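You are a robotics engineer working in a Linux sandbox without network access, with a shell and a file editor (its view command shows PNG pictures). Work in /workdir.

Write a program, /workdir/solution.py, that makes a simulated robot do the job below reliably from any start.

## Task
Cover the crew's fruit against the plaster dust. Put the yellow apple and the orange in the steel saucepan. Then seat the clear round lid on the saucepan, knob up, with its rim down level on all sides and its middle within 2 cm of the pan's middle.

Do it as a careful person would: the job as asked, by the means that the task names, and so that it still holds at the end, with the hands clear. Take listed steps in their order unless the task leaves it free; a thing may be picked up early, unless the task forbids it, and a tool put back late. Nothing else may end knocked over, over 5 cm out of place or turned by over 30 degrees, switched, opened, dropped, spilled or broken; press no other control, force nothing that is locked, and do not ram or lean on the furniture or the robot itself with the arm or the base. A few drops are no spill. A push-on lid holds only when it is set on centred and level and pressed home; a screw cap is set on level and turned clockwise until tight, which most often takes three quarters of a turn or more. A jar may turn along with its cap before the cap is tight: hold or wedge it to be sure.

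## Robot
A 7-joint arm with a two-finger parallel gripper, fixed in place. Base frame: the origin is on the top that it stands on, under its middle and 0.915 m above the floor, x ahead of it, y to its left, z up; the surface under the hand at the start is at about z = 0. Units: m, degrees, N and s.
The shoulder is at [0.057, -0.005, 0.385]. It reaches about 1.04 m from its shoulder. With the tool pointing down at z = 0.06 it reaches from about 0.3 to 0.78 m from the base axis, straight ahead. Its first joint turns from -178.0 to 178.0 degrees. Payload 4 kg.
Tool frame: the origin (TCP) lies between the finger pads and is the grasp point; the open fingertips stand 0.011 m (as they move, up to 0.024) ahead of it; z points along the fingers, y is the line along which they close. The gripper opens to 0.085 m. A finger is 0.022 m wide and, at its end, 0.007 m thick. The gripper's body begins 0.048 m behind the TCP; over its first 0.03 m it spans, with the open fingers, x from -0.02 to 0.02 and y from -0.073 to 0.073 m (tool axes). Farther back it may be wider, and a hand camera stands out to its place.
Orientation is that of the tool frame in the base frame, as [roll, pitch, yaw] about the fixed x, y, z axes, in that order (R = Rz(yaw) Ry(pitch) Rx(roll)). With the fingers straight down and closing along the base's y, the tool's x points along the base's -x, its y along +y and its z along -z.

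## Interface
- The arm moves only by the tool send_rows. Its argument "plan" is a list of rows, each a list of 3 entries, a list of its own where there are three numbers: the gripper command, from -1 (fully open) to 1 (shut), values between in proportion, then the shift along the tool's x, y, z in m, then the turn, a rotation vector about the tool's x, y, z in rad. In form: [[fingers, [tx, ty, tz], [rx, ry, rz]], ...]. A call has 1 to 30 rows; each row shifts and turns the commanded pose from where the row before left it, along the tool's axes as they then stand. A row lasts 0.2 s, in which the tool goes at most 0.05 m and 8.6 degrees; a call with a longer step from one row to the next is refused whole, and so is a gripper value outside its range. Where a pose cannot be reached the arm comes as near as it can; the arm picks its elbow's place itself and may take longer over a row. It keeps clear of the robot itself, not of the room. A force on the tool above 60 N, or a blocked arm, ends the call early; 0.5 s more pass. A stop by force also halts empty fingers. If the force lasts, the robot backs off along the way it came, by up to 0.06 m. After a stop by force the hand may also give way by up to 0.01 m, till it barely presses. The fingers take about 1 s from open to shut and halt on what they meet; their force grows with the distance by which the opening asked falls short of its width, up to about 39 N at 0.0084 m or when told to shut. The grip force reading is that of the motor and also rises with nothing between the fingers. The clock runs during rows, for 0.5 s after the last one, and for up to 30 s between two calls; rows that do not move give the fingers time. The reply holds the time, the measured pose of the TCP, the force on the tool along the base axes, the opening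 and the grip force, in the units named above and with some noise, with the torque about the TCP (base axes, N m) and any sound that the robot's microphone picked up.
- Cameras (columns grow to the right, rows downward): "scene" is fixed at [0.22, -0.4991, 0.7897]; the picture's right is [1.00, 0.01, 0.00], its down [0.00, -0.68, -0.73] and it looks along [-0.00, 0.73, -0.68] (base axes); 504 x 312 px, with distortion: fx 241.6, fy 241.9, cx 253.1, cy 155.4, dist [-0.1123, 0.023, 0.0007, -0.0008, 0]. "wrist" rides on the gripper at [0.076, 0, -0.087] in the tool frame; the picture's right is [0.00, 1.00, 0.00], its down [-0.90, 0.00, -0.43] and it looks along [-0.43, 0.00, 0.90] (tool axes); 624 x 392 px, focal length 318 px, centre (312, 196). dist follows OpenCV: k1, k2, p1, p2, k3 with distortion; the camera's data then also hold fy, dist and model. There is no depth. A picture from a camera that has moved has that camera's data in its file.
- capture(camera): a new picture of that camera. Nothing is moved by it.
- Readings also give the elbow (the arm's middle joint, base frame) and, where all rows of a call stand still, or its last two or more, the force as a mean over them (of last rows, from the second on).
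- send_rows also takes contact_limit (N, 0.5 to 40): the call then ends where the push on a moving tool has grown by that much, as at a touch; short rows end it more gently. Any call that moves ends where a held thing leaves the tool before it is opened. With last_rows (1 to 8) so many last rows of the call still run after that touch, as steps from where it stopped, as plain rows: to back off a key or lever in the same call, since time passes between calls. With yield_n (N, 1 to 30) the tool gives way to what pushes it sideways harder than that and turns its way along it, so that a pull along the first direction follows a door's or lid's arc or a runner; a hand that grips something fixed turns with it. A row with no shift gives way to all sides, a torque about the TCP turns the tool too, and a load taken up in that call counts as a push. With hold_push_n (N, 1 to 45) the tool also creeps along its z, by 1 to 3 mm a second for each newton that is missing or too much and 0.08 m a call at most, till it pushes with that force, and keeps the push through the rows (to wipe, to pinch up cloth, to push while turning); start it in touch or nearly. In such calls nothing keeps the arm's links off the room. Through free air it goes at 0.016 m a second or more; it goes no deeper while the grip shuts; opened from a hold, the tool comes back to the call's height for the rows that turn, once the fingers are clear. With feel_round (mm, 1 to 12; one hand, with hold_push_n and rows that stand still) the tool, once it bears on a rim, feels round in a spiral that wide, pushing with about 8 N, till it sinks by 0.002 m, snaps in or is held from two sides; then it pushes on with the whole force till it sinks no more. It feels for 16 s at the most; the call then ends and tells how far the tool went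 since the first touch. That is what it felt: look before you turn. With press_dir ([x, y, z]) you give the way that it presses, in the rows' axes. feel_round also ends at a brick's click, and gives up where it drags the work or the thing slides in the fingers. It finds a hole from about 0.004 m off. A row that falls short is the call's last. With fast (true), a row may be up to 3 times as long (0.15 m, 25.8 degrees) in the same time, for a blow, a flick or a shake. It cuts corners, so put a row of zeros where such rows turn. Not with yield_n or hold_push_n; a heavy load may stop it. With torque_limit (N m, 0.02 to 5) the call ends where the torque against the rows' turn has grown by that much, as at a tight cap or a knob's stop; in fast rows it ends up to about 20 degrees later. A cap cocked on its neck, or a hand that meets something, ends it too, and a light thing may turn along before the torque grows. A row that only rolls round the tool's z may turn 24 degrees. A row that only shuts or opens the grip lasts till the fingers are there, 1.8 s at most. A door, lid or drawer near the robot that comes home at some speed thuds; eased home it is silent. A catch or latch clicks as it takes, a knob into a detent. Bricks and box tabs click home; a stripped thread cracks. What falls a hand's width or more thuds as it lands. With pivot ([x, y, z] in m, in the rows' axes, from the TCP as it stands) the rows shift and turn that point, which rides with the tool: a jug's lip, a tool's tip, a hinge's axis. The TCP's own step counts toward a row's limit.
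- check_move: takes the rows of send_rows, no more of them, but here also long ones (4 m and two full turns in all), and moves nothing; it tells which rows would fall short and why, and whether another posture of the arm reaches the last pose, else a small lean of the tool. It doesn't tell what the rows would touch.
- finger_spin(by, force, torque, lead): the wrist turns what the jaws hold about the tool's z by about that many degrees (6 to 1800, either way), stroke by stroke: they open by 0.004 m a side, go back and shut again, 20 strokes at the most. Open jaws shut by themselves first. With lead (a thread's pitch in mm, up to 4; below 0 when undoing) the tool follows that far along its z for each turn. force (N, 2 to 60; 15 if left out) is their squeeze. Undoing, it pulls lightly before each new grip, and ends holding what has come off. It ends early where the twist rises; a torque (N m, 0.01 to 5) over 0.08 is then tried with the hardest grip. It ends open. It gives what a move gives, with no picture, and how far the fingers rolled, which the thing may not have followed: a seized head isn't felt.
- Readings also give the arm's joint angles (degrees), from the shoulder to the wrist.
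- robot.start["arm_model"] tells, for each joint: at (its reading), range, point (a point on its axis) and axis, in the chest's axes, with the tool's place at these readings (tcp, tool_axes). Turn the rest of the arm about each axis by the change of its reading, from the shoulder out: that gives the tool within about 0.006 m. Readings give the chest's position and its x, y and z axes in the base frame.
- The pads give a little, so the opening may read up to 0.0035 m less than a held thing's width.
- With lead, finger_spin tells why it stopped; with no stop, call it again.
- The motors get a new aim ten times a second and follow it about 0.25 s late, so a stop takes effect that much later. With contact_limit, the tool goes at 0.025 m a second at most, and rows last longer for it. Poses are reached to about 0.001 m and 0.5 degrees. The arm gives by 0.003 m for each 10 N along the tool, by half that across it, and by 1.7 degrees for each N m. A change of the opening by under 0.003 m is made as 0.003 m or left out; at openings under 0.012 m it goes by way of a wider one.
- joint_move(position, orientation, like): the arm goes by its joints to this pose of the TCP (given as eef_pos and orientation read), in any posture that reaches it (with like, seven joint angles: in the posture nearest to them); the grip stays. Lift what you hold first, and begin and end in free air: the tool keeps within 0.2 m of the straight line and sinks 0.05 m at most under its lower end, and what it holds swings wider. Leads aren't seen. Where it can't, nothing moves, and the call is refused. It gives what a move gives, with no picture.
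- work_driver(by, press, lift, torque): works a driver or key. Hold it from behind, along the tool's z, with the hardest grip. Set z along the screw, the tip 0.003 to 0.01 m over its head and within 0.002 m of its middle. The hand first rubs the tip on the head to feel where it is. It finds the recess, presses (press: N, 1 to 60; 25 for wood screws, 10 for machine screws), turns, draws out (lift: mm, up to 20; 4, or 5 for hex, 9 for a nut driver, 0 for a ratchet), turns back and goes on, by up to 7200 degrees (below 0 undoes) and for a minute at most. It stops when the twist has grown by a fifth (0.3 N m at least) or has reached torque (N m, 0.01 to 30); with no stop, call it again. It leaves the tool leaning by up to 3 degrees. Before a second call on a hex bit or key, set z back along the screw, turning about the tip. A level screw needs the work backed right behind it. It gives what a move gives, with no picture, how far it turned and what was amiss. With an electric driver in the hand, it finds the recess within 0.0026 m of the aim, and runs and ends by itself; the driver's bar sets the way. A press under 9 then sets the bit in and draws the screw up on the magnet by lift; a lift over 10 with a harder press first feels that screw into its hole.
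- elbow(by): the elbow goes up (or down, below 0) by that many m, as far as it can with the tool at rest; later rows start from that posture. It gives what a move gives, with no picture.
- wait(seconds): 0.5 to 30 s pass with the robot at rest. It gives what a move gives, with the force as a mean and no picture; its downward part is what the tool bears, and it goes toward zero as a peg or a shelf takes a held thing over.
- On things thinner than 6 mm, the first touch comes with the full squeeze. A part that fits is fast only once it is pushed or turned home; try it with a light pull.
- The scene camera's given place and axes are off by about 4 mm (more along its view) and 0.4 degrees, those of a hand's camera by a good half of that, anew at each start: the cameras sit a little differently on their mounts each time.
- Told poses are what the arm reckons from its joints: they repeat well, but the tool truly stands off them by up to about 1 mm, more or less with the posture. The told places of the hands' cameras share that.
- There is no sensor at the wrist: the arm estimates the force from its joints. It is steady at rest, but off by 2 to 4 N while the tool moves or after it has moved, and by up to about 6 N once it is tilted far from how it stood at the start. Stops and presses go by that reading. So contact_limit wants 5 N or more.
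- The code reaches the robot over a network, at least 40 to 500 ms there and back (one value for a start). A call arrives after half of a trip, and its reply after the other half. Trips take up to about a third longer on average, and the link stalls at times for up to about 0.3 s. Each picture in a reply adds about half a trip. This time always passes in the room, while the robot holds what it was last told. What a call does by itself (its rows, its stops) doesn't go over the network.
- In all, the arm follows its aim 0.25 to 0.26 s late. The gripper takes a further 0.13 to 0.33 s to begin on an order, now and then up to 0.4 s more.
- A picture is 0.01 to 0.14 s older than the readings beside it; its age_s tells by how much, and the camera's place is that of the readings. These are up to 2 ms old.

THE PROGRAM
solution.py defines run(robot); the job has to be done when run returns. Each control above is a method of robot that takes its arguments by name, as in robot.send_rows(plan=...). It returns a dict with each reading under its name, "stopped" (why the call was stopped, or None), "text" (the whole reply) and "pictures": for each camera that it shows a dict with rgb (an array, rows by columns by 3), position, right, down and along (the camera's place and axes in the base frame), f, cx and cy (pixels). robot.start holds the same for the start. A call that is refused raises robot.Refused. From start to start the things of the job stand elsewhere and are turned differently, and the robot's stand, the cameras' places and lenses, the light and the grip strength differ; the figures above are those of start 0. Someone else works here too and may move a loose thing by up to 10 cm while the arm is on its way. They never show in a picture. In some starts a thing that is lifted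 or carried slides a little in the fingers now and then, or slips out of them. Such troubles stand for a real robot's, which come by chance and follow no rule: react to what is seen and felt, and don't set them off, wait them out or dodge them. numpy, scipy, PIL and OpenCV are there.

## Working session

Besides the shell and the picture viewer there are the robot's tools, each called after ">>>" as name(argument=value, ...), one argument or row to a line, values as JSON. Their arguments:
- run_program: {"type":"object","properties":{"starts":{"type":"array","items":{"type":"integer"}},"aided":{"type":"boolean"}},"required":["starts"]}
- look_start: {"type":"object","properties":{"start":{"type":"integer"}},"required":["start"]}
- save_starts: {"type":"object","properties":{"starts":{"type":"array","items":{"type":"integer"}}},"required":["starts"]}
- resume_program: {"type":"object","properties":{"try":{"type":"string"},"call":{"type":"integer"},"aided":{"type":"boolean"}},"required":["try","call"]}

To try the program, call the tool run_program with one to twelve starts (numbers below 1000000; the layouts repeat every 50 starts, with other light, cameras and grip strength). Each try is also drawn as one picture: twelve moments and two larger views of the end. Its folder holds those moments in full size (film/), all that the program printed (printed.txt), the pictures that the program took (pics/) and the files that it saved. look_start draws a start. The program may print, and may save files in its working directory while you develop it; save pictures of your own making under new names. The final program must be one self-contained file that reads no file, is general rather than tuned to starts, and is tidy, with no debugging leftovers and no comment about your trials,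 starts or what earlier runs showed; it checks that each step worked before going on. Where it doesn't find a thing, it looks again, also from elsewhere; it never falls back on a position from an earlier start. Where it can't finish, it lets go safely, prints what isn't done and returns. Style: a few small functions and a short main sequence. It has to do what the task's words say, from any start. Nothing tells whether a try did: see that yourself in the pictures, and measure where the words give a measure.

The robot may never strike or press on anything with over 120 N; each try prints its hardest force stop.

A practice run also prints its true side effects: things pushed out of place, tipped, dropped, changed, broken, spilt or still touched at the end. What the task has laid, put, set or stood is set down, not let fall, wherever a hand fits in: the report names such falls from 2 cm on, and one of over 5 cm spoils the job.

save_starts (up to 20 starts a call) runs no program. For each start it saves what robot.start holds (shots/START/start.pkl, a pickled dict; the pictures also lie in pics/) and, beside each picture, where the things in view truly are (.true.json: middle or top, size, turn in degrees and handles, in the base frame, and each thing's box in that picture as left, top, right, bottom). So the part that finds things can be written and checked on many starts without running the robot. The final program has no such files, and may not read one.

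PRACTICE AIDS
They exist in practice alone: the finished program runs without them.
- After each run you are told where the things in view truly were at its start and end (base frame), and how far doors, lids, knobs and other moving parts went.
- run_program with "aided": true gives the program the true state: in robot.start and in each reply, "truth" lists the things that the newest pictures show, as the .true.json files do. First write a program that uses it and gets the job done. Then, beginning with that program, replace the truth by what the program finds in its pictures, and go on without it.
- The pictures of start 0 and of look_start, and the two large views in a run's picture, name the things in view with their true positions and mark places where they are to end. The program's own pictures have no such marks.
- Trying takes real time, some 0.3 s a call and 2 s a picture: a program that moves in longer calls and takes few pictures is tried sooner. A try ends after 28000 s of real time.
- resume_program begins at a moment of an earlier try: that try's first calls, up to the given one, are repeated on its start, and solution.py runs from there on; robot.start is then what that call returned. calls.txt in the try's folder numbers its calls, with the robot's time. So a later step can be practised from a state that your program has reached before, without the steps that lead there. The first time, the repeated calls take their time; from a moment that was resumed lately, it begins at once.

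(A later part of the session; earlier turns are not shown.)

>>> run_program(
  starts=[1,2,7,13,5,20],
  aided=true,
)

```text
start 1: the program ran to its end; ended at 188 s after 117 calls; force stops 0; side effects: none; picture: runs/011_start1/film.png
truly, at the start (base frame, m): apple middle [0.878, 0.1, 0.033], turned -165.0 degrees; saucepan top [0.4, 0.0, 0.005], turned 0.0 degrees; orange middle [0.847, -0.039, 0.036], turned -161.0 degrees; saucepan lid middle [0.64, 0.02, 0.029], turned 180.0 degrees; cordless driver chuck middle [0.496, -0.23, 0.19], turned to -0.0 degrees (shut 0.0, open 360.0); cordless driver direction switch middle [0.388, -0.23, 0.222], slid to 0.0 (shut 0.0, open 0.012); cordless driver trigger middle [0.43, -0.23, 0.142], slid to -0.0 (shut 0.0, open 0.007); cordless driver middle [0.409, -0.23, 0.131], turned -90.0 degrees; nine-volt battery middle [0.515, -0.26, 0.023], turned -90.0 degrees; nine-volt battery middle [0.515, -0.205, 0.023], turned -90.0 degrees; battery pack middle [0.414, -0.23, 0.023], turned -90.0 degrees; nine-volt battery middle [0.515, -0.15, 0.023], turned -90.0 degrees; cordless drill middle [0.23, -0.209, 0.131], turned 180.0 degrees; loose hinge screw middle [0.505, -0.375, 0.036], slid to 0.0002 (shut 0.0, open 0.014); battery tester button middle [0.6, -0.16, 0.027], slid to -0.0 (shut 0.0, open 0.003); battery tester middle [0.6, -0.2, 0.014], turned 180.0 degrees
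truly, at the end (base frame, m): apple middle [0.403, -0.037, 0.038], turned 110.0 degrees; orange middle [0.397, 0.041, 0.041], turned -73.0 degrees; saucepan lid middle [0.401, -0.001, 0.116], turned 180.0 degrees; saucepan middle [0.483, 0.0, 0.049], turned 0.0 degrees; cordless driver direction switch middle [0.388, -0.23, 0.222], slid to 0.0 (shut 0.0, open 0.012); cordless driver chuck middle [0.496, -0.23, 0.19], turned to -0.0 degrees (shut 0.0, open 360.0); cordless driver middle [0.409, -0.23, 0.131], turned -90.0 degrees; cordless driver trigger middle [0.43, -0.23, 0.142], slid to -0.0 (shut 0.0, open 0.007); cordless drill middle [0.23, -0.209, 0.131], turned 180.0 degrees; nine-volt battery middle [0.515, -0.15, 0.023], turned -90.0 degrees; nine-volt battery middle [0.515, -0.205, 0.023], turned -90.0 degrees; battery pack middle [0.414, -0.23, 0.023], turned -90.0 degrees; battery tester button middle [0.6, -0.16, 0.027], slid to -0.0 (shut 0.0, open 0.003); cordless drill chuck middle [0.23, -0.298, 0.19], turned to -0.0 degrees (shut 0.0, open 360.0); battery pack middle [0.23, -0.214, 0.023], turned 180.0 degrees; battery tester middle [0.6, -0.2, 0.014], turned 180.0 degrees
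truly, parts that move: cordless driver chuck turns from 0 (shut) to 360 (open) degrees: -0 at the start, -0 to -0 on the way, -0 at the end; cordless driver direction switch slides from 0 (shut) to 12 (open) mm: 0 at the start, 0 to 0 on the way, 0 at the end; cordless driver trigger slides from 0 (shut) to 7 (open) mm: -0 at the start, -0 to -0 on the way, -0 at the end; loose hinge screw slides from 0 (shut) to 14 (open) mm: 0.2 at the start, 0.2 to 0.2 on the way, 0.2 at the end; battery tester button slides from 0 (shut) to 3 (open) mm: -0 at the start, -0 to -0 on the way, -0 at the end; cordless drill chuck turns from 0 (shut) to 360 (open) degrees: -0 at the start, -0 to -0 on the way, -0 at the end; cordless drill trigger slides from 0 (shut) to 7 (open) mm: -0 at the start, -0 to -0 on the way, -0 at the end; monoxide alarm test button slides from 0 (shut) to 3 (open) mm: -0 at the start, -0 to -0 on the way, -0 at the end
Done: the apple and the orange are in the saucepan and the lid is seated.

start 2: the program ran to its end; ended at 193 s after 111 calls; force stops 0; side effects: none; picture: runs/011_start2/film.png
truly, at the start (base frame, m): apple middle [0.956, -0.048, 0.033], turned 161.0 degrees; saucepan top [0.4, 0.0, 0.005], turned 0.0 degrees; orange middle [0.807, 0.096, 0.036], turned -176.0 degrees; saucepan lid middle [0.64, 0.02, 0.029], turned 180.0 degrees; cordless driver direction switch middle [0.388, -0.23, 0.222], slid to 0.0 (shut 0.0, open 0.012); cordless driver chuck middle [0.496, -0.23, 0.19], turned to -0.0 degrees (shut 0.0, open 360.0); cordless driver middle [0.409, -0.23, 0.131], turned -90.0 degrees; cordless drill direction switch middle [0.23, -0.188, 0.222], slid to 0.0 (shut 0.0, open 0.012); cordless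 drill middle [0.23, -0.209, 0.131], turned 180.0 degrees; cordless drill chuck middle [0.23, -0.298, 0.19], turned to -0.0 degrees (shut 0.0, open 360.0); saucepan middle [0.483, 0.0, 0.049], turned 0.0 degrees; nine-volt battery middle [0.515, -0.15, 0.023], turned -90.0 degrees; nine-volt battery middle [0.515, -0.205, 0.023], turned -90.0 degrees; battery tester button middle [0.6, -0.16, 0.027], slid to -0.0 (shut 0.0, open 0.003); battery pack middle [0.414, -0.23, 0.023], turned -90.0 degrees; nine-volt battery middle [0.515, -0.26, 0.023], turned -90.0 degrees
truly, at the end (base frame, m): apple middle [0.399, -0.035, 0.038], turned 72.0 degrees; orange middle [0.4, 0.039, 0.041], turned -94.0 degrees; saucepan lid middle [0.401, -0.001, 0.115], turned 180.0 degrees; saucepan middle [0.483, 0.0, 0.049], turned 0.0 degrees; cordless driver direction switch middle [0.388, -0.23, 0.222], slid to 0.0 (shut 0.0, open 0.012); cordless drill direction switch middle [0.23, -0.188, 0.222], slid to 0.0 (shut 0.0, open 0.012); cordless driver chuck middle [0.496, -0.23, 0.19], turned to -0.0 degrees (shut 0.0, open 360.0); cordless driver middle [0.409, -0.23, 0.131], turned -90.0 degrees; cordless driver trigger middle [0.43, -0.23, 0.142], slid to -0.0 (shut 0.0, open 0.007); cordless drill middle [0.23, -0.209, 0.131], turned 180.0 degrees; nine-volt battery middle [0.515, -0.15, 0.023], turned -90.0 degrees; nine-volt battery middle [0.515, -0.205, 0.023], turned -90.0 degrees; battery pack middle [0.414, -0.23, 0.023], turned -90.0 degrees; battery tester button middle [0.6, -0.16, 0.027], slid to -0.0 (shut 0.0, open 0.003); cordless drill chuck middle [0.23, -0.298, 0.19], turned to -0.0 degrees (shut 0.0, open 360.0); battery pack middle [0.23, -0.214, 0.023],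 turned 180.0 degrees
truly, parts that move: cordless driver direction switch slides from 0 (shut) to 12 (open) mm: 0 at the start, 0 to 0 on the way, 0 at the end; cordless driver chuck turns from 0 (shut) to 360 (open) degrees: -0 at the start, -0 to -0 on the way, -0 at the end; cordless drill direction switch slides from 0 (shut) to 12 (open) mm: 0 at the start, 0 to 0 on the way, 0 at the end; cordless drill chuck turns from 0 (shut) to 360 (open) degrees: -0 at the start, -0 to -0 on the way, -0 at the end; battery tester button slides from 0 (shut) to 3 (open) mm: -0 at the start, -0 to -0 on the way, -0 at the end; monoxide alarm test button slides from 0 (shut) to 3 (open) mm: -0 at the start, -0 to -0 on the way, -0 at the end; smoke alarm test button slides from 0 (shut) to 3 (open) mm: -0 at the start, -0 to -0 on the way, -0 at the end; work light head turns from 0 (shut) to 60 (open) degrees: 0 at the start, 0 to 0 on the way, 0 at the end
Done: the apple and the orange are in the saucepan and the lid is seated.

start 7: the program ran to its end; ended at 226 s after 129 calls; force stops 0; side effects: none; picture: runs/011_start7/film.png
truly, at the start (base frame, m): apple middle [0.947, 0.1, 0.033], turned -93.0 degrees; saucepan top [0.4, 0.0, 0.005], turned 0.0 degrees; orange middle [0.976, -0.04, 0.036], turned -159.0 degrees; saucepan lid middle [0.64, 0.02, 0.029], turned 180.0 degrees; cordless driver direction switch middle [0.388, -0.23, 0.222], slid to 0.0 (shut 0.0, open 0.012); cordless driver chuck middle [0.496, -0.23, 0.19], turned to -0.0 degrees (shut 0.0, open 360.0); cordless driver middle [0.409, -0.23, 0.131], turned -90.0 degrees; cordless driver trigger middle [0.43, -0.23, 0.142], slid to -0.0 (shut 0.0, open 0.007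); cordless drill chuck middle [0.23, -0.298, 0.19], turned to -0.0 degrees (shut 0.0, open 360.0); cordless drill direction switch middle [0.23, -0.188, 0.222], slid to 0.0 (shut 0.0, open 0.012); cordless drill middle [0.23, -0.209, 0.131], turned 180.0 degrees; loose hinge screw middle [0.505, -0.375, 0.036], slid to 0.0002 (shut 0.0, open 0.014); battery pack middle [0.414, -0.23, 0.023], turned -90.0 degrees; nine-volt battery middle [0.515, -0.26, 0.023], turned -90.0 degrees; nine-volt battery middle [0.515, -0.205, 0.023], turned -90.0 degrees; spare cabinet door middle [0.38, -0.465, 0.013], turned 180.0 degrees
truly, at the end (base frame, m): apple middle [0.397, 0.036, 0.038], turned -11.0 degrees; orange middle [0.404, -0.036, 0.043], turned 112.0 degrees; saucepan lid middle [0.4, 0.0, 0.115], turned 180.0 degrees; saucepan middle [0.483, 0.0, 0.049], turned 0.0 degrees; cordless driver direction switch middle [0.388, -0.23, 0.222], slid to 0.0 (shut 0.0, open 0.012); cordless drill direction switch middle [0.23, -0.188, 0.222], slid to 0.0 (shut 0.0, open 0.012); cordless driver chuck middle [0.496, -0.23, 0.19], turned to -0.0 degrees (shut 0.0, open 360.0); cordless driver middle [0.409, -0.23, 0.131], turned -90.0 degrees; cordless driver trigger middle [0.43, -0.23, 0.142], slid to -0.0 (shut 0.0, open 0.007); cordless drill middle [0.23, -0.209, 0.131], turned 180.0 degrees; nine-volt battery middle [0.515, -0.15, 0.023], turned -90.0 degrees; nine-volt battery middle [0.515, -0.205, 0.023], turned -90.0 degrees; battery pack middle [0.414, -0.23, 0.023], turned -90.0 degrees; battery tester button middle [0.6, -0.16, 0.027], slid to -0.0 (shut 0.0, open 0.003); cordless drill chuck middle [0.23, -0.298, 0.19], turned to -0.0 degrees (shut 0.0, open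 360.0); battery pack middle [0.23, -0.214, 0.023], turned 180.0 degrees
truly, parts that move: cordless driver direction switch slides from 0 (shut) to 12 (open) mm: 0 at the start, 0 to 0 on the way, 0 at the end; cordless driver chuck turns from 0 (shut) to 360 (open) degrees: -0 at the start, -0 to -0 on the way, -0 at the end; cordless driver trigger slides from 0 (shut) to 7 (open) mm: -0 at the start, -0 to -0 on the way, -0 at the end; cordless drill chuck turns from 0 (shut) to 360 (open) degrees: -0 at the start, -0 to -0 on the way, -0 at the end; cordless drill direction switch slides from 0 (shut) to 12 (open) mm: 0 at the start, 0 to 0 on the way, 0 at the end; loose hinge screw slides from 0 (shut) to 14 (open) mm: 0.2 at the start, 0.2 to 0.2 on the way, 0.2 at the end; cordless drill trigger slides from 0 (shut) to 7 (open) mm: -0 at the start, -0 to -0 on the way, -0 at the end; battery tester button slides from 0 (shut) to 3 (open) mm: -0 at the start, -0 to -0 on the way, -0 at the end
Done: the apple and the orange are in the saucepan and the lid is seated.

start 13: the program ran to its end; ended at 195 s after 123 calls; force stops 0; side effects: none; picture: runs/011_start13/film.png
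truly, at the start (base frame, m): apple middle [0.845, 0.114, 0.033], turned -165.0 degrees; saucepan top [0.4, 0.0, 0.005], turned 0.0 degrees; orange middle [0.993, -0.035, 0.036], turned -125.0 degrees; saucepan lid middle [0.64, 0.02, 0.029], turned 180.0 degrees; saucepan middle [0.483, 0.0, 0.049], turned 0.0 degrees
truly, at the end (base frame, m): apple middle [0.399, 0.04, 0.038], turned -83.0 degrees; orange middle [0.4, -0.034, 0.042], turned 149.0 degrees; saucepan lid middle [0.399, -0.001, 0.115], turned 180.0 degrees; saucepan middle [0.483, 0.0, 0.049], turned 0.0 degrees; cordless driver direction switch middle [0.388, -0.23, 0.222], slid to 0.0 (shut 0.0, open 0.012); cordless drill direction switch middle [0.23, -0.188, 0.222], slid to 0.0 (shut 0.0, open 0.012); cordless driver chuck middle [0.496, -0.23, 0.19], turned to -0.0 degrees (shut 0.0, open 360.0); cordless driver middle [0.409, -0.23, 0.131], turned -90.0 degrees; cordless driver trigger middle [0.43, -0.23, 0.142], slid to -0.0 (shut 0.0, open 0.007); cordless drill middle [0.23, -0.209, 0.131], turned 180.0 degrees; nine-volt battery middle [0.515, -0.15, 0.023], turned -90.0 degrees; nine-volt battery middle [0.515, -0.205, 0.023], turned -90.0 degrees; battery pack middle [0.414, -0.23, 0.023], turned -90.0 degrees; battery tester button middle [0.6, -0.16, 0.027], slid to -0.0 (shut 0.0, open 0.003); cordless drill chuck middle [0.23, -0.298, 0.19], turned to -0.0 degrees (shut 0.0, open 360.0); battery pack middle [0.23, -0.214, 0.023], turned 180.0 degrees
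truly, parts that move: cordless driver direction switch slides from 0 (shut) to 12 (open) mm: 0 at the start, 0 to 0 on the way, 0 at the end; cordless driver chuck turns from 0 (shut) to 360 (open) degrees: -0 at the start, -0 to -0 on the way, -0 at the end; cordless drill direction switch slides from 0 (shut) to 12 (open) mm: 0 at the start, 0 to 0 on the way, 0 at the end; cordless drill chuck turns from 0 (shut) to 360 (open) degrees: -0 at the start, -0 to -0 on the way, -0 at the end; battery tester button slides from 0 (shut) to 3 (open) mm: -0 at the start, -0 to -0 on the way, -0 at the end; monoxide alarm test button slides from 0 (shut) to 3 (open) mm: -0 at the start, -0 to -0 on the way, -0 at the end; smoke alarm test button slides from 0 (shut) to 3 (open) mm: -0 at the start, -0 to -0 on the way, -0 at the end; work light head turns from 0 (shut) to 60 (open) degrees: 0 at the start, 0 to 0 on the way, 0 at the end
Done: the apple and the orange are in the saucepan and the lid is seated.

start 5: the program ran to its end; ended at 235 s after 104 calls; force stops 0; side effects: none; picture: runs/011_start5/film.png
truly, at the start (base frame, m): apple middle [0.966, 0.103, 0.033], turned 21.0 degrees; saucepan top [0.4, 0.0, 0.005], turned 0.0 degrees; orange middle [0.94, -0.073, 0.036], turned 28.0 degrees; saucepan lid middle [0.64, 0.02, 0.029], turned 180.0 degrees; saucepan middle [0.483, 0.0, 0.049], turned 0.0 degrees
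truly, at the end (base frame, m): apple middle [0.399, -0.034, 0.038], turned -72.0 degrees; saucepan top [0.4, 0.0, 0.005], turned 0.0 degrees; orange middle [0.398, 0.039, 0.041], turned 128.0 degrees; saucepan lid middle [0.64, 0.02, 0.029], turned 180.0 degrees; cordless driver chuck middle [0.496, -0.23, 0.19], turned to -0.0 degrees (shut 0.0, open 360.0); cordless driver direction switch middle [0.388, -0.23, 0.222], slid to 0.0 (shut 0.0, open 0.012); cordless driver middle [0.409, -0.23, 0.131], turned -90.0 degrees; cordless driver trigger middle [0.43, -0.23, 0.142], slid to -0.0 (shut 0.0, open 0.007); saucepan middle [0.483, 0.0, 0.049], turned 0.0 degrees; nine-volt battery middle [0.515, -0.15, 0.023], turned -90.0 degrees; battery tester button middle [0.6, -0.16, 0.027], slid to -0.0 (shut 0.0, open 0.003); cordless drill middle [0.23, -0.209, 0.131], turned 180.0 degrees; nine-volt battery middle [0.515, -0.205, 0.023], turned -90.0 degrees; battery tester middle [0.6, -0.2, 0.014], turned 180.0 degrees; battery pack middle [0.414, -0.23, 0.023], turned -90.0 degrees
truly, parts that move: cordless driver direction switch slides from 0 (shut) to 12 (open) mm: 0 at the start, 0 to 0 on the way, 0 at the end; cordless driver chuck turns from 0 (shut) to 360 (open) degrees: -0 at the start, -0 to -0 on the way, -0 at the end; cordless driver trigger slides from 0 (shut) to 7 (open) mm: -0 at the start, -0 to -0 on the way, -0 at the end; battery tester button slides from 0 (shut) to 3 (open) mm: -0 at the start, -0 to -0 on the way, -0 at the end; monoxide alarm test button slides from 0 (shut) to 3 (open) mm: -0 at the start, -0 to -0 on the way, -0 at the end; smoke alarm test button slides from 0 (shut) to 3 (open) mm: -0 at the start, -0 to -0 on the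 way, -0 at the end; work light head turns from 0 (shut) to 60 (open) degrees: 0 at the start, 0 to 0 on the way, 0 at the end
Not done: the fruit are not both in the saucepan and the lid is not on it (the saucepan can't be seen from above).

start 20: the program ran to its end; ended at 176 s after 111 calls; force stops 0; side effects: none; picture: runs/011_start20/film.png
truly, at the start (base frame, m): apple middle [0.934, 0.093, 0.033], turned 34.0 degrees; saucepan top [0.4, 0.0, 0.005], turned 0.0 degrees; orange middle [0.902, -0.046, 0.036], turned 17.0 degrees; saucepan lid middle [0.64, 0.02, 0.029], turned 180.0 degrees; cordless driver direction switch middle [0.388, -0.23, 0.222], slid to 0.0 (shut 0.0, open 0.012); cordless driver chuck middle [0.496, -0.23, 0.19], turned to -0.0 degrees (shut 0.0, open 360.0); cordless driver middle [0.409, -0.23, 0.131], turned -90.0 degrees; cordless driver trigger middle [0.43, -0.23, 0.142], slid to -0.0 (shut 0.0, open 0.007); saucepan middle [0.483, 0.0, 0.049], turned 0.0 degrees; cordless drill middle [0.23, -0.209, 0.131], turned 180.0 degrees; nine-volt battery middle [0.515, -0.15, 0.023], turned -90.0 degrees; battery tester button middle [0.6, -0.16, 0.027], slid to -0.0 (shut 0.0, open 0.003); nine-volt battery middle [0.515, -0.205, 0.023], turned -90.0 degrees; battery pack middle [0.414, -0.23, 0.023], turned -90.0 degrees; nine-volt battery middle [0.515, -0.26, 0.023], turned -90.0 degrees; battery tester middle [0.6, -0.2, 0.014], turned 180.0 degrees
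truly, at the end (base frame, m): apple middle [0.397, -0.036, 0.038], turned -66.0 degrees; orange middle [0.402, 0.04, 0.041], turned 109.0 degrees; saucepan lid middle [0.4, -0.002, 0.116], turned -180.0 degrees; saucepan middle [0.483, 0.0, 0.049], turned 0.0 degrees; cordless driver direction switch middle [0.388, -0.23, 0.222], slid to 0.0 (shut 0.0, open 0.012); cordless driver chuck middle [0.496, -0.23, 0.19], turned to -0.0 degrees (shut 0.0, open 360.0); cordless driver middle [0.409, -0.23, 0.131], turned -90.0 degrees; cordless driver trigger middle [0.43, -0.23, 0.142], slid to -0.0 (shut 0.0, open 0.007); cordless drill middle [0.23, -0.209, 0.131], turned 180.0 degrees; nine-volt battery middle [0.515, -0.15, 0.023], turned -90.0 degrees; nine-volt battery middle [0.515, -0.205, 0.023], turned -90.0 degrees; battery pack middle [0.414, -0.23, 0.023], turned -90.0 degrees; battery tester button middle [0.6, -0.16, 0.027], slid to -0.0 (shut 0.0, open 0.003); cordless drill chuck middle [0.23, -0.298, 0.19], turned to -0.0 degrees (shut 0.0, open 360.0); battery pack middle [0.23, -0.214, 0.023], turned 180.0 degrees; battery tester middle [0.6, -0.2, 0.014], turned 180.0 degrees
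truly, parts that move: cordless driver direction switch slides from 0 (shut) to 12 (open) mm: 0 at the start, 0 to 0 on the way, 0 at the end; cordless driver chuck turns from 0 (shut) to 360 (open) degrees: -0 at the start, -0 to -0 on the way, -0 at the end; cordless driver trigger slides from 0 (shut) to 7 (open) mm: -0 at the start, -0 to -0 on the way, -0 at the end; battery tester button slides from 0 (shut) to 3 (open) mm: -0 at the start, -0 to -0 on the way, -0 at the end; monoxide alarm test button slides from 0 (shut) to 3 (open) mm: -0 at the start, -0 to -0 on the way, -0 at the end; smoke alarm test button slides from 0 (shut) to 3 (open) mm: -0 at the start, -0 to -0 on the way, -0 at the end; work light head turns from 0 (shut) to 60 (open) degrees: 0 at the start, 0 to 0 on the way, 0 at the end; cordless drill chuck turns from 0 (shut) to 360 (open) degrees: -0 at the start, -0 to -0 on the way, -0 at the end
Done: the apple and the orange are in the saucepan and the lid is seated.
```

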